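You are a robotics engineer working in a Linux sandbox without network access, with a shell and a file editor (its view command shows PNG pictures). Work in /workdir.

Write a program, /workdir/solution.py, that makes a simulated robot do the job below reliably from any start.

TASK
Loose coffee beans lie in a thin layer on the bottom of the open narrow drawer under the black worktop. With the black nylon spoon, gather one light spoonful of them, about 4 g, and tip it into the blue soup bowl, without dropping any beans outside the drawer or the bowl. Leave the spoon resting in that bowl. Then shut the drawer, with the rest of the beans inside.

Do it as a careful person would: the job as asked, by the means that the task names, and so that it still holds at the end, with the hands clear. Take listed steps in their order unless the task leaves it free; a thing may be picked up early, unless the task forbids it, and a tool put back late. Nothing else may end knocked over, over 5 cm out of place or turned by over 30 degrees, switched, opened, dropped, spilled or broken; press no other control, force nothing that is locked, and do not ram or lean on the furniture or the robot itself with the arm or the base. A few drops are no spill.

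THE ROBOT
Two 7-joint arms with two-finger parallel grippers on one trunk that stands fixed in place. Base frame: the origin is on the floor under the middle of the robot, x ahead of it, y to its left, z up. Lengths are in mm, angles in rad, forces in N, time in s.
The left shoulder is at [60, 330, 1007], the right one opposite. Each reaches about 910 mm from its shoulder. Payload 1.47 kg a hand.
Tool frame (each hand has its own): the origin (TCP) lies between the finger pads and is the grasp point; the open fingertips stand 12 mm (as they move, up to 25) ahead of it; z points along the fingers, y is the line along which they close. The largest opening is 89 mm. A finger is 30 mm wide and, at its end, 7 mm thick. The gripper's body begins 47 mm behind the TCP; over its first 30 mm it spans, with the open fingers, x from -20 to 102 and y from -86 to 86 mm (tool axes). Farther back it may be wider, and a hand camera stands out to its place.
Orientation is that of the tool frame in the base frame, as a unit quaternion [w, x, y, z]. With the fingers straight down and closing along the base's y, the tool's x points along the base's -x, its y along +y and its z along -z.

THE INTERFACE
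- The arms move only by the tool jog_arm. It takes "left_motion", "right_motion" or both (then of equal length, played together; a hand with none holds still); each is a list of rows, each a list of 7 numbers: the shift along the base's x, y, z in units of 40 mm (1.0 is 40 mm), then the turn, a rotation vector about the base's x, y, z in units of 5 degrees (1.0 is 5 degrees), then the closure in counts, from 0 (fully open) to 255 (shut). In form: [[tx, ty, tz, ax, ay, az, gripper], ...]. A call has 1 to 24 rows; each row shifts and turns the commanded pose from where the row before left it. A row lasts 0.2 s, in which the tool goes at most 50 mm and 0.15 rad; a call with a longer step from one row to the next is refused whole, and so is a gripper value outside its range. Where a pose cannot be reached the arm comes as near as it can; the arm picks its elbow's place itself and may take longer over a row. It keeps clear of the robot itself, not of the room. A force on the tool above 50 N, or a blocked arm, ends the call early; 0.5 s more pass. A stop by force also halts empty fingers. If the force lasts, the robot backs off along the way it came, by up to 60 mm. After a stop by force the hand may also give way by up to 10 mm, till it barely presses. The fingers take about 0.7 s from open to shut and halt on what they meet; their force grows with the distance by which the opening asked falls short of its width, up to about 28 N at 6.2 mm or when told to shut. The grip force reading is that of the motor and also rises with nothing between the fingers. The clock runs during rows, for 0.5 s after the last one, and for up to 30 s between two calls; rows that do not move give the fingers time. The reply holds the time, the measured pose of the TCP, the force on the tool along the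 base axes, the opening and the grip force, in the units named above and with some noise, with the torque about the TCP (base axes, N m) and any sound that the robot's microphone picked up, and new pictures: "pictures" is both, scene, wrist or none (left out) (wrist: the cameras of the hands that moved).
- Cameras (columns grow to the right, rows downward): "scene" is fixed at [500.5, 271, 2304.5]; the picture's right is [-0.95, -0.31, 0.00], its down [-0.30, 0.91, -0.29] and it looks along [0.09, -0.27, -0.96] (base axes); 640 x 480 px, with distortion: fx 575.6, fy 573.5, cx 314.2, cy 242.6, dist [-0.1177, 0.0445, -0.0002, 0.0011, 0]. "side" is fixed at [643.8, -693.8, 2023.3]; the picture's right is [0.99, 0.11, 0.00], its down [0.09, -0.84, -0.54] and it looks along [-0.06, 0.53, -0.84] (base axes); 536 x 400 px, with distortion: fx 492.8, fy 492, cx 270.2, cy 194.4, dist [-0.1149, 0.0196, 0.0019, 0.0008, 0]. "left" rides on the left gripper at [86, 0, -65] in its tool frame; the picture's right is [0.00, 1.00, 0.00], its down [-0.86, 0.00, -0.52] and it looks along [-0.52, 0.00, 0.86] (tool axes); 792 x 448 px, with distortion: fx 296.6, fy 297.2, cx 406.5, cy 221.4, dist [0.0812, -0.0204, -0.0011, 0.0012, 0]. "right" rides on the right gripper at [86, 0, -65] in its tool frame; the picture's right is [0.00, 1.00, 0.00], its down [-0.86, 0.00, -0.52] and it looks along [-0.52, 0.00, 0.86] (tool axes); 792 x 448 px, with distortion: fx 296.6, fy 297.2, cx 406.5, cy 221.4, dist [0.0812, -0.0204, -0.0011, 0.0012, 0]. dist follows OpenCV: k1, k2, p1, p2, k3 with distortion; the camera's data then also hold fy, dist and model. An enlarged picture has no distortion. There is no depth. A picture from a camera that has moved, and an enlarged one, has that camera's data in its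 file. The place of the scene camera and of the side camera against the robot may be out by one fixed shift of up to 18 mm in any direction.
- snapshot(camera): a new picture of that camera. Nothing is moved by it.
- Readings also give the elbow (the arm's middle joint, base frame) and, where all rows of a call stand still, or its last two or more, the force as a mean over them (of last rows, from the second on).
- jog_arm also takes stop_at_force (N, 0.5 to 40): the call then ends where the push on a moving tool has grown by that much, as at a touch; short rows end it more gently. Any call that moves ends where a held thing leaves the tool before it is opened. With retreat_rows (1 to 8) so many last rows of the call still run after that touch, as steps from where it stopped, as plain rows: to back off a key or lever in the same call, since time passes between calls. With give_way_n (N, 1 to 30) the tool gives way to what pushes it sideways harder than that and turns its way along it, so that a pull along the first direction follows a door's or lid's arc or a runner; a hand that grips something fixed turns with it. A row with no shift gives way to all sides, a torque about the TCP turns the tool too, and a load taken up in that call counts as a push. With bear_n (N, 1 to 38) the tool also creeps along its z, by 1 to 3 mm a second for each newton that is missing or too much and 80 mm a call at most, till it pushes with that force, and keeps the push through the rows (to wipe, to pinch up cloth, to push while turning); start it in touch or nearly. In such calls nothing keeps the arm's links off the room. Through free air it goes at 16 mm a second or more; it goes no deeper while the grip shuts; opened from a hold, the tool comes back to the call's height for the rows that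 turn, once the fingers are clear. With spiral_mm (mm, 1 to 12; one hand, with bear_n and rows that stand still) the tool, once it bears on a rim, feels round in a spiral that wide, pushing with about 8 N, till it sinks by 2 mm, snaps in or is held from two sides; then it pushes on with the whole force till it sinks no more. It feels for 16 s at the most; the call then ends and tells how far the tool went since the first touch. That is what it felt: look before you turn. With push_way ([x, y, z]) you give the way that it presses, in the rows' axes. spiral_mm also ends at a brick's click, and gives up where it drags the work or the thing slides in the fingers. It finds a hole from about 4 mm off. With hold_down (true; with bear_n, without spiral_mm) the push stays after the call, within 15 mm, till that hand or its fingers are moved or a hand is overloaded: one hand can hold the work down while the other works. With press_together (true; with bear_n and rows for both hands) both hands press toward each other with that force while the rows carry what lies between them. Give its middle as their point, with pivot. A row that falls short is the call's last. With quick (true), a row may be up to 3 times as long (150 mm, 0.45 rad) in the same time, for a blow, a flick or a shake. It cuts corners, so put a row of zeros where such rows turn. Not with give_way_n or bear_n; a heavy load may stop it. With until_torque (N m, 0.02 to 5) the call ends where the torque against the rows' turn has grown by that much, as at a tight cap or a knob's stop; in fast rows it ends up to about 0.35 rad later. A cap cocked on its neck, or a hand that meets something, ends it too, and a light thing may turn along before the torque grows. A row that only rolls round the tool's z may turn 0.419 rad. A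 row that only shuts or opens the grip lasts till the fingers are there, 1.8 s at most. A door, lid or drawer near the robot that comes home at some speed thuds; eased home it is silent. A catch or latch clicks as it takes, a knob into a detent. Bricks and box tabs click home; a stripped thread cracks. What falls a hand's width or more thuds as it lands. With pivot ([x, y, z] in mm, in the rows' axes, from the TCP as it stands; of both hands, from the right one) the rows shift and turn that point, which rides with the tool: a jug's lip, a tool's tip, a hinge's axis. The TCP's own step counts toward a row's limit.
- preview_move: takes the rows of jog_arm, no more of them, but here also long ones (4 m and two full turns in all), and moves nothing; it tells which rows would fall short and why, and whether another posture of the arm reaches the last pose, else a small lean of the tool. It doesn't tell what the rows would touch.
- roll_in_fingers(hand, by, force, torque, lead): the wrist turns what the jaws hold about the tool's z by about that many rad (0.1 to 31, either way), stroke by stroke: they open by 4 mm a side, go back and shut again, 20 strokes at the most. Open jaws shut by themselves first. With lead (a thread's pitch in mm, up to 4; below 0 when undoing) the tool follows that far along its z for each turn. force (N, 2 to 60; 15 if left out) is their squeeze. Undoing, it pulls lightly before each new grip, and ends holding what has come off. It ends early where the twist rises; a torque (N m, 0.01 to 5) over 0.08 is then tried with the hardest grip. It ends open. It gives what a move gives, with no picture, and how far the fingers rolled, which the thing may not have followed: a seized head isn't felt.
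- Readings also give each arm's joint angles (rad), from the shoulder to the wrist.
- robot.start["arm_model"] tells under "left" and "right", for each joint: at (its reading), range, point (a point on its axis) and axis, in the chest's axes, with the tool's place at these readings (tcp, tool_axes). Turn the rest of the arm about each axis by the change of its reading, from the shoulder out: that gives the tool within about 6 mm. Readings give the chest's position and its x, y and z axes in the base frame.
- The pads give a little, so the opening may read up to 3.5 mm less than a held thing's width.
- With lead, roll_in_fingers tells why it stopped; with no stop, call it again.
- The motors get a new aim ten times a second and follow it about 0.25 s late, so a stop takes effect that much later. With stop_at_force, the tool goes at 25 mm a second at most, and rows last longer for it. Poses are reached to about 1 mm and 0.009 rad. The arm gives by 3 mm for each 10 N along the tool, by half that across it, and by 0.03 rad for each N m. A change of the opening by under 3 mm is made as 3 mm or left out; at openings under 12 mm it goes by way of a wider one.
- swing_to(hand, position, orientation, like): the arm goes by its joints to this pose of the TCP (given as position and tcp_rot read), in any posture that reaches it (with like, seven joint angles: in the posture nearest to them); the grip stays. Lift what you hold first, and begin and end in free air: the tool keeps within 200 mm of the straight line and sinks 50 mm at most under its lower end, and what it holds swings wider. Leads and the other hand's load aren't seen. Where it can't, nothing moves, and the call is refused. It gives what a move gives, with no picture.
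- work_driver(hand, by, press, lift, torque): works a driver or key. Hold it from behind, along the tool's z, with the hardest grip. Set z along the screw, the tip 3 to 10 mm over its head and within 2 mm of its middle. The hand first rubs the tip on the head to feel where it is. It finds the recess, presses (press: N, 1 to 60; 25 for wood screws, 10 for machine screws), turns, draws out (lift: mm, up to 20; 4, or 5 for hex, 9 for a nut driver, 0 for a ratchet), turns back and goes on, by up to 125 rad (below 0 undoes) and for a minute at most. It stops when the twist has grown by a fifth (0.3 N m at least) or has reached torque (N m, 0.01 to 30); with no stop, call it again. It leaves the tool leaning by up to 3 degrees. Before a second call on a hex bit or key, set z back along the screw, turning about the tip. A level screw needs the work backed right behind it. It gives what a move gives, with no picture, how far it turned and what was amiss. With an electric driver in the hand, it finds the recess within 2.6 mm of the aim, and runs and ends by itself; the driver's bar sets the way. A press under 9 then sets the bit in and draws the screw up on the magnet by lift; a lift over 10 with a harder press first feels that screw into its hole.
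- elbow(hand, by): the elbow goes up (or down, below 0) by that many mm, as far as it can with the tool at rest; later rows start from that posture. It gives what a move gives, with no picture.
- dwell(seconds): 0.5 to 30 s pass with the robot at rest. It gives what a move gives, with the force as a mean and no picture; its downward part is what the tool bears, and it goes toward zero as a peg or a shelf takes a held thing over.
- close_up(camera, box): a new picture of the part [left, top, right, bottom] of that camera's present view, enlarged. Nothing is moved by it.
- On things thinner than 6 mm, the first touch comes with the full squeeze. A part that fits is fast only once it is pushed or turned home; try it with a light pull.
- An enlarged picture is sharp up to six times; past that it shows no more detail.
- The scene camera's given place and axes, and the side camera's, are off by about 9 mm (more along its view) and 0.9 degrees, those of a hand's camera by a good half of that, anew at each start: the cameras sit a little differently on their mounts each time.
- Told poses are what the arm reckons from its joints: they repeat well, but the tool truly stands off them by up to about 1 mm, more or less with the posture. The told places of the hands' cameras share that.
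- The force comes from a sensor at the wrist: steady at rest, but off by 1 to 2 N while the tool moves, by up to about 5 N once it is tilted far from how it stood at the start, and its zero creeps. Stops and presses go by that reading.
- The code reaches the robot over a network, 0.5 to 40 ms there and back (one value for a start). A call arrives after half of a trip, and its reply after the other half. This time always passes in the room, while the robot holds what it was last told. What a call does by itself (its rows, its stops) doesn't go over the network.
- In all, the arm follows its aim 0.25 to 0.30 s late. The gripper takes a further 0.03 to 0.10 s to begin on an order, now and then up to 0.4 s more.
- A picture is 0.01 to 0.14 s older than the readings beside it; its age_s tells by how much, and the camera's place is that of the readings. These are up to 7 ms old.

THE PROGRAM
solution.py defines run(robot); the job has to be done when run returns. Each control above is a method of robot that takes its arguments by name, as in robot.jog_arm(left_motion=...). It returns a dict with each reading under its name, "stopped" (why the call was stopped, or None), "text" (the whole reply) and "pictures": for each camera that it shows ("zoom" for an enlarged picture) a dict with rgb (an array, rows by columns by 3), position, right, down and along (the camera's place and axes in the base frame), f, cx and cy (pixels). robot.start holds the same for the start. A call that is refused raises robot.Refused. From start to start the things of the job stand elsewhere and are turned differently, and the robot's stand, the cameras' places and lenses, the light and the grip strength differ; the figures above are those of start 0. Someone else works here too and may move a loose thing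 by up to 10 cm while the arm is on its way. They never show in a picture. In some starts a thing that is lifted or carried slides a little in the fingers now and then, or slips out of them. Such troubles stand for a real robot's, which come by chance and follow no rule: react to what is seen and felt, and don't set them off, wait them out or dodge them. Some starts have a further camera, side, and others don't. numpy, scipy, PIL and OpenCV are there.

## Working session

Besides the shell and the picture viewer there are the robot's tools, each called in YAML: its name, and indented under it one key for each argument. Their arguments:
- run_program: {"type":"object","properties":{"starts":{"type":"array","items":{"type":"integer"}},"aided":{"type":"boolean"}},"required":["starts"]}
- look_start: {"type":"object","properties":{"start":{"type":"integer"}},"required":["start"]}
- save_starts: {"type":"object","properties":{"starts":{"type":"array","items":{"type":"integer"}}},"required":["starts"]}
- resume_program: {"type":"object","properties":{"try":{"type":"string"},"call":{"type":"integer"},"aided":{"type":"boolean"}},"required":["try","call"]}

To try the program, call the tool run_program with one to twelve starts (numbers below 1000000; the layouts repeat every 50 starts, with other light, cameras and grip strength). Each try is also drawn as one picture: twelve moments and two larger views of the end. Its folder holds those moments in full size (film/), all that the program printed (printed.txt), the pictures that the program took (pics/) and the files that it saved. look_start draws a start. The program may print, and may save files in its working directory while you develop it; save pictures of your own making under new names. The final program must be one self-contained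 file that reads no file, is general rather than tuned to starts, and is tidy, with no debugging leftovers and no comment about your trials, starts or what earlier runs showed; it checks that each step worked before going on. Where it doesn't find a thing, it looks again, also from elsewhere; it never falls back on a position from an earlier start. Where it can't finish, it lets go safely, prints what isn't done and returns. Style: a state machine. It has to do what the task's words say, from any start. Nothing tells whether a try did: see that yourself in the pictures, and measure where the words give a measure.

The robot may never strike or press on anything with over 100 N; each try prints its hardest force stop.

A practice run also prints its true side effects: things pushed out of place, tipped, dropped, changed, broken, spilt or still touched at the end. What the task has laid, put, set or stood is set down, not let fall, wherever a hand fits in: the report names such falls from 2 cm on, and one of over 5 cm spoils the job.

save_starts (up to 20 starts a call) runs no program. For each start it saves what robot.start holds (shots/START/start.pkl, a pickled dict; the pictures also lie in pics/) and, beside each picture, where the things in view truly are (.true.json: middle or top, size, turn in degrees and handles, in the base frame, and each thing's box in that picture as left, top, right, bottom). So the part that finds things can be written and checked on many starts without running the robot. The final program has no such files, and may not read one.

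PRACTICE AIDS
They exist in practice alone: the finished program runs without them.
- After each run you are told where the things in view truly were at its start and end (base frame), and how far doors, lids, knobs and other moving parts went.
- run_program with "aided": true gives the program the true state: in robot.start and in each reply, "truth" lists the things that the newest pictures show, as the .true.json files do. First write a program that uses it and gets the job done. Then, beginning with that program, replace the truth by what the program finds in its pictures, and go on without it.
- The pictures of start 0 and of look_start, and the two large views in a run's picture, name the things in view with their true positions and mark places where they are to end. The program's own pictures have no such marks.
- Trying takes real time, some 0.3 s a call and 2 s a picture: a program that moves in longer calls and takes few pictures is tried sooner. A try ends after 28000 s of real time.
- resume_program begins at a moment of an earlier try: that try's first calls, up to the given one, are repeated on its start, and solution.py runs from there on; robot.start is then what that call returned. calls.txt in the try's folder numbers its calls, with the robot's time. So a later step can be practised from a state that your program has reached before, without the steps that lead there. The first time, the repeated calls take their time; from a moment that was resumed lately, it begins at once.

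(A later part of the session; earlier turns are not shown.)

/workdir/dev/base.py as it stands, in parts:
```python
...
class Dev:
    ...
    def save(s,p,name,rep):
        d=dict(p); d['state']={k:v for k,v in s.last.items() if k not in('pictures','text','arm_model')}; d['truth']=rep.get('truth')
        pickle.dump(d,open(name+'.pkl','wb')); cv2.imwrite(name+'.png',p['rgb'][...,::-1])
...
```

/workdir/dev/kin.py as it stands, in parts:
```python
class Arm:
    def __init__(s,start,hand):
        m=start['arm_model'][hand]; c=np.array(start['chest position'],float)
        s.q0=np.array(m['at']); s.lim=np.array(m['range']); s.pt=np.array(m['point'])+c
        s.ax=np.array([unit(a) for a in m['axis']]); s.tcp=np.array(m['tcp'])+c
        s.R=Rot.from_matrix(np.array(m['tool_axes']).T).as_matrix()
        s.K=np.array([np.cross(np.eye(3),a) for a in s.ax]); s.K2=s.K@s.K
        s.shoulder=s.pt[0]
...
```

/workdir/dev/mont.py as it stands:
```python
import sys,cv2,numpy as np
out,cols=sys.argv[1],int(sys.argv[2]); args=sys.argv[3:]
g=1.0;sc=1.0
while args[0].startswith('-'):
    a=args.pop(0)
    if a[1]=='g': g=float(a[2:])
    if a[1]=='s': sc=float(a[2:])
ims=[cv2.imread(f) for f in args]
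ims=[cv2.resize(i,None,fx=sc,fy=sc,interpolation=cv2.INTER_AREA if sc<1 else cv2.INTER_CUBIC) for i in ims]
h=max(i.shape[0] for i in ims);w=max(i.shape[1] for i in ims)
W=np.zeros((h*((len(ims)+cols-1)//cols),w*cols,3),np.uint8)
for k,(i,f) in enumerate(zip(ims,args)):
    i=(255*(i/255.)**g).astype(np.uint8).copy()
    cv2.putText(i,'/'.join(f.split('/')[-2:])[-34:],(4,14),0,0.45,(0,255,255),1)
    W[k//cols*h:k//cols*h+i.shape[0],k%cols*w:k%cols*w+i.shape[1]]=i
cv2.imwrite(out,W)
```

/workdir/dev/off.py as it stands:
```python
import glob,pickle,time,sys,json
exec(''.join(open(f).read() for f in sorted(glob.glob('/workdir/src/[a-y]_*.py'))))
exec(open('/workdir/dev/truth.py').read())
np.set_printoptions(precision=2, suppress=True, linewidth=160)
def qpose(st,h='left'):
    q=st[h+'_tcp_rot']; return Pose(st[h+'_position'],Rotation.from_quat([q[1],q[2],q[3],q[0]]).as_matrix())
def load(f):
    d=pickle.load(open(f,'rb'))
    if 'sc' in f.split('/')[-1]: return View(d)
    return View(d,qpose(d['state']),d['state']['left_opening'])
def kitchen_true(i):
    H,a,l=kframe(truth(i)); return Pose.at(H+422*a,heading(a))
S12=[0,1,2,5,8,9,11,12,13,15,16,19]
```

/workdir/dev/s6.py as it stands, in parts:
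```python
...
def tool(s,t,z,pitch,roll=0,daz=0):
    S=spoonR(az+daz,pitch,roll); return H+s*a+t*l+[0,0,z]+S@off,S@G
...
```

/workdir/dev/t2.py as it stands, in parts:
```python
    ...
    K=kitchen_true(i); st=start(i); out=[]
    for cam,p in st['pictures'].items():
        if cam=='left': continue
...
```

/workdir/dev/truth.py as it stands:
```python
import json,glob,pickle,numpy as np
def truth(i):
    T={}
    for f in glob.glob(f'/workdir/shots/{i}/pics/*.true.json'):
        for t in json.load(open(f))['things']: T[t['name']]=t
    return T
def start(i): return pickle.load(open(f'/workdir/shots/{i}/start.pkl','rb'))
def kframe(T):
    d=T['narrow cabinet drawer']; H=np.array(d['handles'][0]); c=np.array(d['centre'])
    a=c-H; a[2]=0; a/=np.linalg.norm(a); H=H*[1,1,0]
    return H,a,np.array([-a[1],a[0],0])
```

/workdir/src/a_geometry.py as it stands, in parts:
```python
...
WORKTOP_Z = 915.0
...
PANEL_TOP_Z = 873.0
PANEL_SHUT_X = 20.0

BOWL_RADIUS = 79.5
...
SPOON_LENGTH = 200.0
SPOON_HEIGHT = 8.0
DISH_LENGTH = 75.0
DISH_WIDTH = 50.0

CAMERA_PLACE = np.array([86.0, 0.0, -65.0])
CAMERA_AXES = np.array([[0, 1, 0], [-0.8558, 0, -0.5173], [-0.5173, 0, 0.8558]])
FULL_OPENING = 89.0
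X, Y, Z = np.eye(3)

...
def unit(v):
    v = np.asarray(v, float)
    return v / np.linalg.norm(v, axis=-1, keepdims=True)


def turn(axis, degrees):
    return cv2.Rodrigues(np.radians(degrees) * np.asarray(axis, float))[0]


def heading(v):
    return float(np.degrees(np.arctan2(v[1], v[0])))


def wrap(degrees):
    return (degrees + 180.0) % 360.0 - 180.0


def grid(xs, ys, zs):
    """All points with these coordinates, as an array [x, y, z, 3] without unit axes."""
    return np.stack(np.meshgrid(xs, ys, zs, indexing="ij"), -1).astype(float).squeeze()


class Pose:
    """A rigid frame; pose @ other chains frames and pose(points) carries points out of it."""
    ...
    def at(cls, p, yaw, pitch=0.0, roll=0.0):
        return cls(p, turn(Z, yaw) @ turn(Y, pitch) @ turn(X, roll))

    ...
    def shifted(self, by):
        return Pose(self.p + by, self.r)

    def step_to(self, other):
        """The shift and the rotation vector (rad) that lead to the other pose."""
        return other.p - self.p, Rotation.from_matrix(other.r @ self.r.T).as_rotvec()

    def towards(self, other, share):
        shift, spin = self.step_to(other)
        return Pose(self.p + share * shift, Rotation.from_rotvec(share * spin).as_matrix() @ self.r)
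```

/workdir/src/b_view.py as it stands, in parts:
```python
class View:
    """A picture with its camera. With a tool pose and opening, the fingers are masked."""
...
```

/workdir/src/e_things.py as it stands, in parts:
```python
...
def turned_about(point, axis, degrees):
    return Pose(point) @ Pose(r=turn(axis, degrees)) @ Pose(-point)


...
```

```bash
cd /workdir; sed -i 's/PANEL_SHUT_X = 20.0/PANEL_SHUT_X = 18.0/' src/a_geometry.py; sed -i 's/H+422\*a/H+424*a/' dev/off.py
cat > src/f_arm.py <<'E'
class Kinematics:
    """One arm's joints, for many postures at a time."""

    RELAXED = np.array([0.0, 0.3, 0.0, 1.3, 0.0, 0.8, 0.0])
    STIFFNESS = np.array([0.02, 0.06, 0.2, 0.0, 0.1, 0.02, 0.02])

    def __init__(self, start, side):
        model = start["arm_model"][side]
        chest = Pose(start["chest position"], np.transpose(start["chest axes"]))
        self.zero = np.array(model["at"])
        self.low, self.high = np.transpose(model["range"]) + [[0.2], [-0.2]]
        self.points = chest(model["point"])
        self.axes = unit(model["axis"]) @ chest.r.T
        self.tool = chest @ Pose(model["tcp"], Rotation.from_matrix(np.transpose(model["tool_axes"])).as_matrix())
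        self.shoulder = self.points[0]

    def forward(self, joints):
        """The tool's places and axes, and each joint's point and axis."""
        spin, shift = np.tile(np.eye(3), (len(joints), 1, 1)), np.zeros((len(joints), 3))
        points, axes = [], []
        for point, axis, angles in zip(self.points, self.axes, (joints - self.zero).T):
            points.append(spin @ point + shift)
            axes.append(spin @ axis)
            spin = spin @ Rotation.from_rotvec(angles[:, None] * axis).as_matrix()
            shift = points[-1] - spin @ point
        return spin @ self.tool.p + shift, spin @ self.tool.r, np.stack(points, 1), np.stack(axes, 1)

    def poses(self, joints):
        return [Pose(p, r) for p, r in zip(*self.forward(joints)[:2])]

    def solve(self, poses, seed=RELAXED, rounds=45):
        """Joint angles for each pose, and which poses are reached with some room to spare."""
        places, spins = np.array([pose.p for pose in poses]), np.array([pose.r for pose in poses])
        joints = np.broadcast_to(seed, (len(poses), 7))
        for left in range(rounds, -1, -1):
            place, spin, points, axes = self.forward(joints)
            error = np.hstack([(places - place) / 300, Rotation.from_matrix(spins @ spin.swapaxes(1, 2)).as_rotvec()])
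            size = np.linalg.norm(error, axis=1)
            columns = np.concatenate([np.cross(axes, place[:, None] - points) / 300, axes], 2)
            damping = (1e-4 + 0.02 * np.minimum(size, 1))[:, None, None] * np.eye(6)
            inverse = columns @ np.linalg.inv(columns.swapaxes(1, 2) @ columns + damping)
            relax = (self.RELAXED - joints) * self.STIFFNESS * (left > 8)
            step = relax + np.einsum("nij,nj->ni", inverse, error - np.einsum("nij,ni->nj", columns, relax))
            step /= np.maximum(2 * np.abs(step).max(1, keepdims=True), 1)
            joints = np.clip(joints + step, self.low, self.high)
        return joints, (size < 0.003) & (joints[:, 3] < 2.4)


class Hand:
    """Moves one hand and keeps track of the pose that it was last told."""

    ROW_SECONDS = 0.2
    MOST_ROWS = 24

    def __init__(self, robot, side):
        self.robot, self.side = robot, side
        self.reading = robot.start
        self.aim = self.pose
        self.closure = 0
        self.mount = Pose()

    def read(self, name):
        return np.array(self.reading[f"{self.side}_{name}"], float)

    @property
    def pose(self):
        return Pose(self.read("position"), Rotation.from_quat(np.roll(self.read("tcp_rot"), -1)).as_matrix())

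    @property
    def opening(self):
        return float(self.read("opening"))

    def rows(self, poses):
        steps = [a.step_to(b) for a, b in zip([self.aim] + poses, poses)]
        return [[*(shift / 40).tolist(), *(np.degrees(spin) / 5).tolist(), self.closure] for shift, spin in steps]

    def can_follow(self, poses):
        reply = self.robot.preview_move(**{f"{self.side}_motion": self.rows(poses)})
        return "would fall short" not in reply["text"]

    def follow(self, poses, **options):
        """Plays one row for each pose. Returns why it was stopped, or None."""
        for first in range(0, len(poses), self.MOST_ROWS):
            part = poses[first:first + self.MOST_ROWS]
            self.reading = self.robot.jog_arm(**{f"{self.side}_motion": self.rows(part)}, **options)
            shift, spin = self.pose.step_to(part[-1])
            short = np.linalg.norm(shift) > 8 or np.linalg.norm(spin) > 0.06
            if self.reading["stopped"] or short:
                self.aim = self.pose
                return self.reading["stopped"] or "the arm fell short"
            self.aim = part[-1]
        return None

    def move(self, goal, speed=130.0, spin=26.0, about=Pose()):
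        """Eases to the goal; the origin of `about`, a frame on the tool, goes in a straight line."""
        start, goal, back = self.aim @ about, goal @ about, about.inverse()
        angle = np.linalg.norm(start.step_to(goal)[1])
        length = np.linalg.norm(goal.p - start.p) + angle * np.linalg.norm(about.p)
        rows = max(length / speed, np.degrees(angle) / spin) / self.ROW_SECONDS + 1
        legs = int(np.ceil(rows / self.MOST_ROWS))
        shares = np.linspace(0, 1, int(np.ceil(rows / legs)) + 1)[1:]
        for leg in range(legs):
            stopped = self.follow([start.towards(goal, (leg + u * u * (3 - 2 * u)) / legs) @ back for u in shares])
            if stopped:
                return stopped
        return None

    def feel(self, way, force, step=5.0):
        """Goes slowly along this vector. Returns whether something stopped it with this force."""
        shares = np.linspace(0, 1, int(np.ceil(np.linalg.norm(way) / step)) + 1)[1:]
        return self.follow([self.aim.shifted(share * way) for share in shares], stop_at_force=force) is not None

    def swing(self, goal, joints):
        self.reading = self.robot.swing_to(hand=self.side, position=goal.p.tolist(), like=joints.tolist(),
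                                           orientation=np.roll(Rotation.from_matrix(goal.r).as_quat(), 1).tolist())
        self.aim = self.pose if self.reading["stopped"] else goal
        return self.reading["stopped"]

    def set_opening(self, opening):
        self.closure = int(round(255 * (1 - opening / FULL_OPENING)))
        self.follow([self.aim])

    def wait(self, seconds=0.5):
        self.reading = self.robot.dwell(seconds=seconds)

    def look(self, box=None):
        """A view from the hand's camera, enlarged to the box if one is given."""
        if box is None:
            self.reading = self.robot.snapshot(camera=self.side)
        else:
            self.reading = self.robot.close_up(camera=self.side, box=[int(edge) for edge in box])
        view = View(self.reading["pictures"][self.side if box is None else "zoom"], self.pose, self.opening)
        view.camera = view.camera @ self.mount
        return view


E
cat > src/g_room.py <<'E'
def hand_spheres(opening):
    """Spheres [x, y, z, radius] round the gripper, its camera and the wrist, in the tool's frame."""
    half = opening / 2
    fingers = [[x, side * y, z, radius] for side in (1, -1) for x, y, z, radius in
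               ((-7, half + 4, 15, 11), (7, half + 4, 15, 11), (0, half + 12, -12, 18), (0, half + 20, -42, 22),
                (0, 25, -92, 45))]
    return np.array(fingers + [[86, 0, -72, 34], [55, 0, -112, 28], [0, 0, -145, 52], [0, 0, -205, 58],
                               [0, 0, -290, 105]], float)


SPOON_SPHERES = np.array([[-25, 0, -4, 25], [-50, 0, -4, 25]] + [[-x, 0, -4, 9] for x in range(85, 200, 18)], float)


class Room:
    """Where the kitchen, the drawer and the bowl are, and what must be kept clear of."""

    # The tall things at the back and the stove, in the kitchen's frame. Each stands round a line:
    # x and y of its one end, x and y of its other end, its radius and its top.
    KEEP_OUT = np.array([[368, -111, 368, 80, 48, 1180],
                         [470, 60, 560, -80, 80, 1320],
                         [388, 256, 640, 90, 42, 1010],
                         [520, 640, 520, 900, 100, 975],
                         [100, -380, 600, -380, 205, 1000]], float)

    def __init__(self, kitchen, drawer_x):
        self.kitchen = kitchen
        self.drawer_x = drawer_x
        self.bowl = None

    def clearance(self, poses, spheres):
        """For each pose, the least gap between its spheres and what stands on the worktop."""
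        things = self.KEEP_OUT
        if self.bowl is not None:
            x, y, z = self.kitchen.inverse()(self.bowl)
            things = np.vstack([things, [x, y, x, y, BOWL_RADIUS, z]])
        points = self.kitchen.inverse()(np.array([pose(spheres[:, :3]) for pose in poses]))[:, :, None]
        ways, offsets = things[:, 2:4] - things[:, :2], points[..., :2] - things[:, :2]
        shares = np.clip((offsets * ways).sum(-1) / np.maximum((ways * ways).sum(1), 1), 0, 1)
        beside = np.linalg.norm(offsets - shares[..., None] * ways, axis=-1) - things[:, 4]
        above = points[..., 2] - things[:, 5]
        gaps = np.where((beside > 0) & (above > 0), np.hypot(beside, above), np.maximum(beside, above))
        return (gaps - spheres[:, 3:]).min((1, 2))


def pinch(from_tip, lean, twist=0.0):
    """The tool in the frame of a lying spoon, with shut fingertips just clear of the worktop.

    The fingers point towards the dish by `lean` from upright, turned by `twist` about the vertical."""
    axes = turn(Y, -lean) @ np.diag([1.0, -1.0, -1.0])
    lowest_corner = [-np.interp(lean, [0, 15, 30, 45], [15, 12, 4, 0]), 0, 0.8 - SPOON_HEIGHT]
    return Pose.at([-from_tip, 0, 0], twist) @ Pose(lowest_corner - axes @ [-15, 0, 25], axes)


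def backed(tool, by):
    return tool.shifted(-by * tool.r[:, 2])


def fingertip_shortening(opening):
    return max(opening - 14.0, 0.0) ** 2 / 430.0


class Grip:
    """A way to take the lying spoon. With a skew, the shutting fingers turn the spoon into line."""

    APPROACH = 200.0

    def __init__(self, from_tip, lean, reverse=0.0, skew=0.0):
        self.from_tip, self.skew = from_tip, skew
        self.before = pinch(from_tip, lean, reverse + skew)
        self.held = pinch(from_tip, lean, reverse)
        self.opening = 38.0 + 0.45 * abs(skew)
        self.cost = abs(skew) + 0.3 * lean + 0.1 * abs(from_tip - 125)


PEN_GRIP = Grip(138.0, 50.0)
SHIFT_GRIPS = sorted((Grip(*values) for values in itertools.product(
    (105, 125, 150, 175), (0, 15, 25, 35, 45, 55), (0, 180), (0, -14, 14, -28, 28, -42, 42))
    if values[0] > 110 or not values[3]), key=lambda grip: grip.cost)


class Planner:
    """Chooses grips and ways that the arm reaches and that keep clear of things."""

    LIFT = 10.0

    def __init__(self, arm, room):
        self.arm, self.room = arm, room

    def usable(self, tools, opening, gap=8.0):
        joints, reached = self.arm.solve(tools)
        return joints, reached & (self.room.clearance(tools, hand_spheres(opening)) > gap)

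    def can_take(self, spoons, grips):
        """For each spoon and grip, whether the hand can come in, shut and lift."""
        tools = [spoon @ grip.before for spoon, grip in zip(spoons, grips)]
        joints, fine = self.usable(tools, max(grip.opening for grip in grips))
        for by in (70.0, Grip.APPROACH):
            fine &= self.usable([backed(tool, by) for tool in tools], 60.0, by / 8)[1]
        turned = [tool @ grip.held.inverse() for tool, grip in zip(tools, grips)]
        free = (self.room.clearance(turned, SPOON_SPHERES) > 4) & self.on_worktop(turned)
        return fine & (free | np.array([grip.skew == 0 for grip in grips]))

    def on_worktop(self, spoons):
        return np.array([self.room.kitchen.inverse()(spoon([[-40, 0, 0], [-150, 0, 0]]))[:, 0].min() > 10
                         for spoon in spoons])

    def can_use(self, spoons, gap=5.0):
        """For each spoon, whether it can be taken like a pen and lifted straight up."""
        lifted = [(spoon @ PEN_GRIP.held).shifted(90 * Z) for spoon in spoons]
        return (self.can_take(spoons, [PEN_GRIP] * len(spoons)) & self.usable(lifted, 40.0, gap + 5)[1]
                & (self.room.clearance(spoons, SPOON_SPHERES) > gap))

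    def resting_places(self):
        """Poses for the spoon on the free worktop, and which of them allow the pen grip."""
        spoons = [self.room.kitchen @ Pose.at([x, y, WORKTOP_Z + SPOON_HEIGHT], yaw) @ Pose(X * SPOON_LENGTH / 2)
                  for x in (120, 170, 220) for y in range(180, 700, 65) for yaw in range(-180, 180, 20)]
        spoons = [s for s, gap in zip(spoons, self.room.clearance(spoons, SPOON_SPHERES)) if gap > 35]
        further = [s.shifted(25 * unit((s.p - self.arm.shoulder) * [1, 1, 0])) for s in spoons]
        return spoons, self.can_use(spoons, 25.0) & self.can_use(further)

    def carries(self, spoon, grip, places):
        """The best low ways, as lists of tool poses, to carry the spoon from here to a better place."""
        spoons, ready = places
        middle = Pose(-X * SPOON_LENGTH / 2)
        start = spoon @ middle
        goals = [goal @ middle for goal in spoons]
        costs = np.array([np.linalg.norm(goal.p - start.p) + abs(wrap(goal.yaw - start.yaw))
                          + (0 if fine else 1000 + 5 * np.linalg.norm(goal.p - self.arm.shoulder))
                          for goal, fine in zip(goals, ready)])
        costs[~self.usable([goal @ grip.held for goal in spoons], 40.0, 20.0)[1]] = np.inf
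        chosen = [k for k in np.argsort(costs)[:40] if np.isfinite(costs[k])]
        if not chosen:
            return []
        joints = self.arm.solve([spoon @ grip.held])[0]
        least = min(self.room.clearance([spoon], SPOON_SPHERES)[0] - 1, 12.0)
        fine, ways = True, []
        for share in np.linspace(0, 1, 11):
            carried = [start.towards(goals[k], share).shifted(self.LIFT * Z) @ middle.inverse() for k in chosen]
            ways.append([pose @ grip.held for pose in carried])
            joints, reached = self.arm.solve(ways[-1], joints, 14)
            fine = (fine & reached & (self.room.clearance(ways[-1], hand_spheres(20.0)) > 8)
                    & (self.room.clearance(carried, SPOON_SPHERES) > least))
        return [(costs[k], way) for k, way, good in zip(chosen, zip(*ways), fine) if good]

    def shift(self, spoon, places, tried):
        """A grip by which the spoon can be brought to a better place, or None."""
        grips = [grip for grip in SHIFT_GRIPS if grip not in tried]
        grips = [grip for grip, fine in zip(grips, self.can_take([spoon] * len(grips), grips)) if fine]
        best, best_cost = None, np.inf
        for reverse in (True, False):
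            for grip in [grip for grip in grips if (grip.held.r[0, 0] < 0) == reverse][:3]:
                ways = self.carries(spoon @ grip.before @ grip.held.inverse(), grip, places)
                if ways and ways[0][0] + 12 * grip.cost < best_cost:
                    best, best_cost = grip, ways[0][0] + 12 * grip.cost
        return best


E
cat > dev/t5.py <<'E'
exec(open('dev/off.py').read())
for i in range(20):
    K=kitchen_true(i); T=truth(i); st=start(i); arm=Kinematics(st,'left'); room=Room(K,-370); room.bowl=np.array(T['soup bowl']['centre'])*[1,1,0]+[0,0,971]
    sp=T['nylon spoon']; S=Pose.at(sp['centre'],sp['yaw']+90)@Pose([100,0,4]); P=Planner(arm,room)
    t=time.time(); places=P.resting_places(); out='%d places %d/%d %.1fs'%(i,places[1].sum(),len(places[0]),time.time()-t)
    for n in range(4):
        if P.can_use([S])[0]: out+=' PEN'; break
        g=P.shift(S,places,[])
        if g is None: out+=' NONE'; break
        c,way=P.carries(S@g.before@g.held.inverse(),g,places)[0]
        S=(way[-1]@g.held.inverse()).shifted(-10*Z); k=K.inverse()@S@Pose([-100,0,0])
        out+=' | grip %d lean %d rev %d skew %d -> (%d %d %d) c%d'%(g.from_tip,round(np.degrees(np.arccos(-g.held.r[2,2]))),g.held.r[0,0]<0,g.skew,k.p[0],k.p[1],k.yaw,c)
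    print(out,'%.1fs'%(time.time()-t))
E
python3 dev/t5.py
```

```text
0 places 124/422 0.9s | grip 125 lean 55 rev 1 skew 14 -> (120 440 119) c4577 | grip 125 lean 15 rev 1 skew 0 -> (120 439 59) c60 PEN 3.3s
1 places 68/244 0.5s | grip 125 lean 15 rev 1 skew 0 -> (119 504 59) c150 PEN 1.6s
2 places 119/397 0.9s | grip 105 lean 25 rev 1 skew 0 -> (120 439 -180) c4526 | grip 125 lean 15 rev 1 skew 0 -> (120 439 -80) c100 PEN 3.2s
3 places 88/290 0.7s PEN 0.7s
4 places 36/296 0.7s | grip 105 lean 45 rev 1 skew 0 -> (119 440 -160) c5208 | grip 105 lean 35 rev 1 skew 0 -> (119 440 -160) c5163 | grip 105 lean 35 rev 1 skew 0 -> (119 440 -160) c5163 | grip 105 lean 35 rev 1 skew 0 -> (119 440 -160) c5163 4.3s
5 places 108/422 0.7s PEN 0.7s
6 places 125/422 0.9s PEN 1.0s
7 places 118/397 0.9s | grip 125 lean 35 rev 0 skew 28 -> (220 505 -59) c8 PEN 2.7s
8 places 90/381 0.8s | grip 125 lean 35 rev 0 skew -14 -> (119 310 59) c79 PEN 2.6s
9 places 99/341 0.7s PEN 0.8s
10 places 117/422 0.9s PEN 0.9s
11 places 127/422 0.9s PEN 1.0s
12 places 89/313 0.7s | grip 125 lean 45 rev 1 skew -28 -> (119 440 -79) c214 PEN 1.8s
13 places 107/422 0.7s | grip 125 lean 35 rev 0 skew -14 -> (219 440 80) c89 PEN 2.1s
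14 places 88/302 0.7s | grip 125 lean 45 rev 0 skew 28 -> (169 439 -59) c36 PEN 2.3s
15 places 100/348 0.9s PEN 0.9s
16 places 97/332 0.5s | grip 125 lean 35 rev 1 skew 0 -> (119 439 59) c213 PEN 1.4s
17 places 120/406 0.9s | grip 125 lean 25 rev 1 skew 0 -> (120 374 -180) c4630 | grip 125 lean 15 rev 1 skew 0 -> (120 374 -180) c4495 | grip 125 lean 15 rev 1 skew 0 -> (120 374 -180) c4495 | grip 125 lean 15 rev 1 skew 0 -> (120 374 -180) c4495 5.4s
18 places 55/250 0.4s | grip 125 lean 0 rev 1 skew 0 -> (170 504 -59) c81 PEN 1.7s
19 places 108/370 0.6s | grip 175 lean 45 rev 1 skew -14 -> (120 440 -79) c291 PEN 1.5s
```

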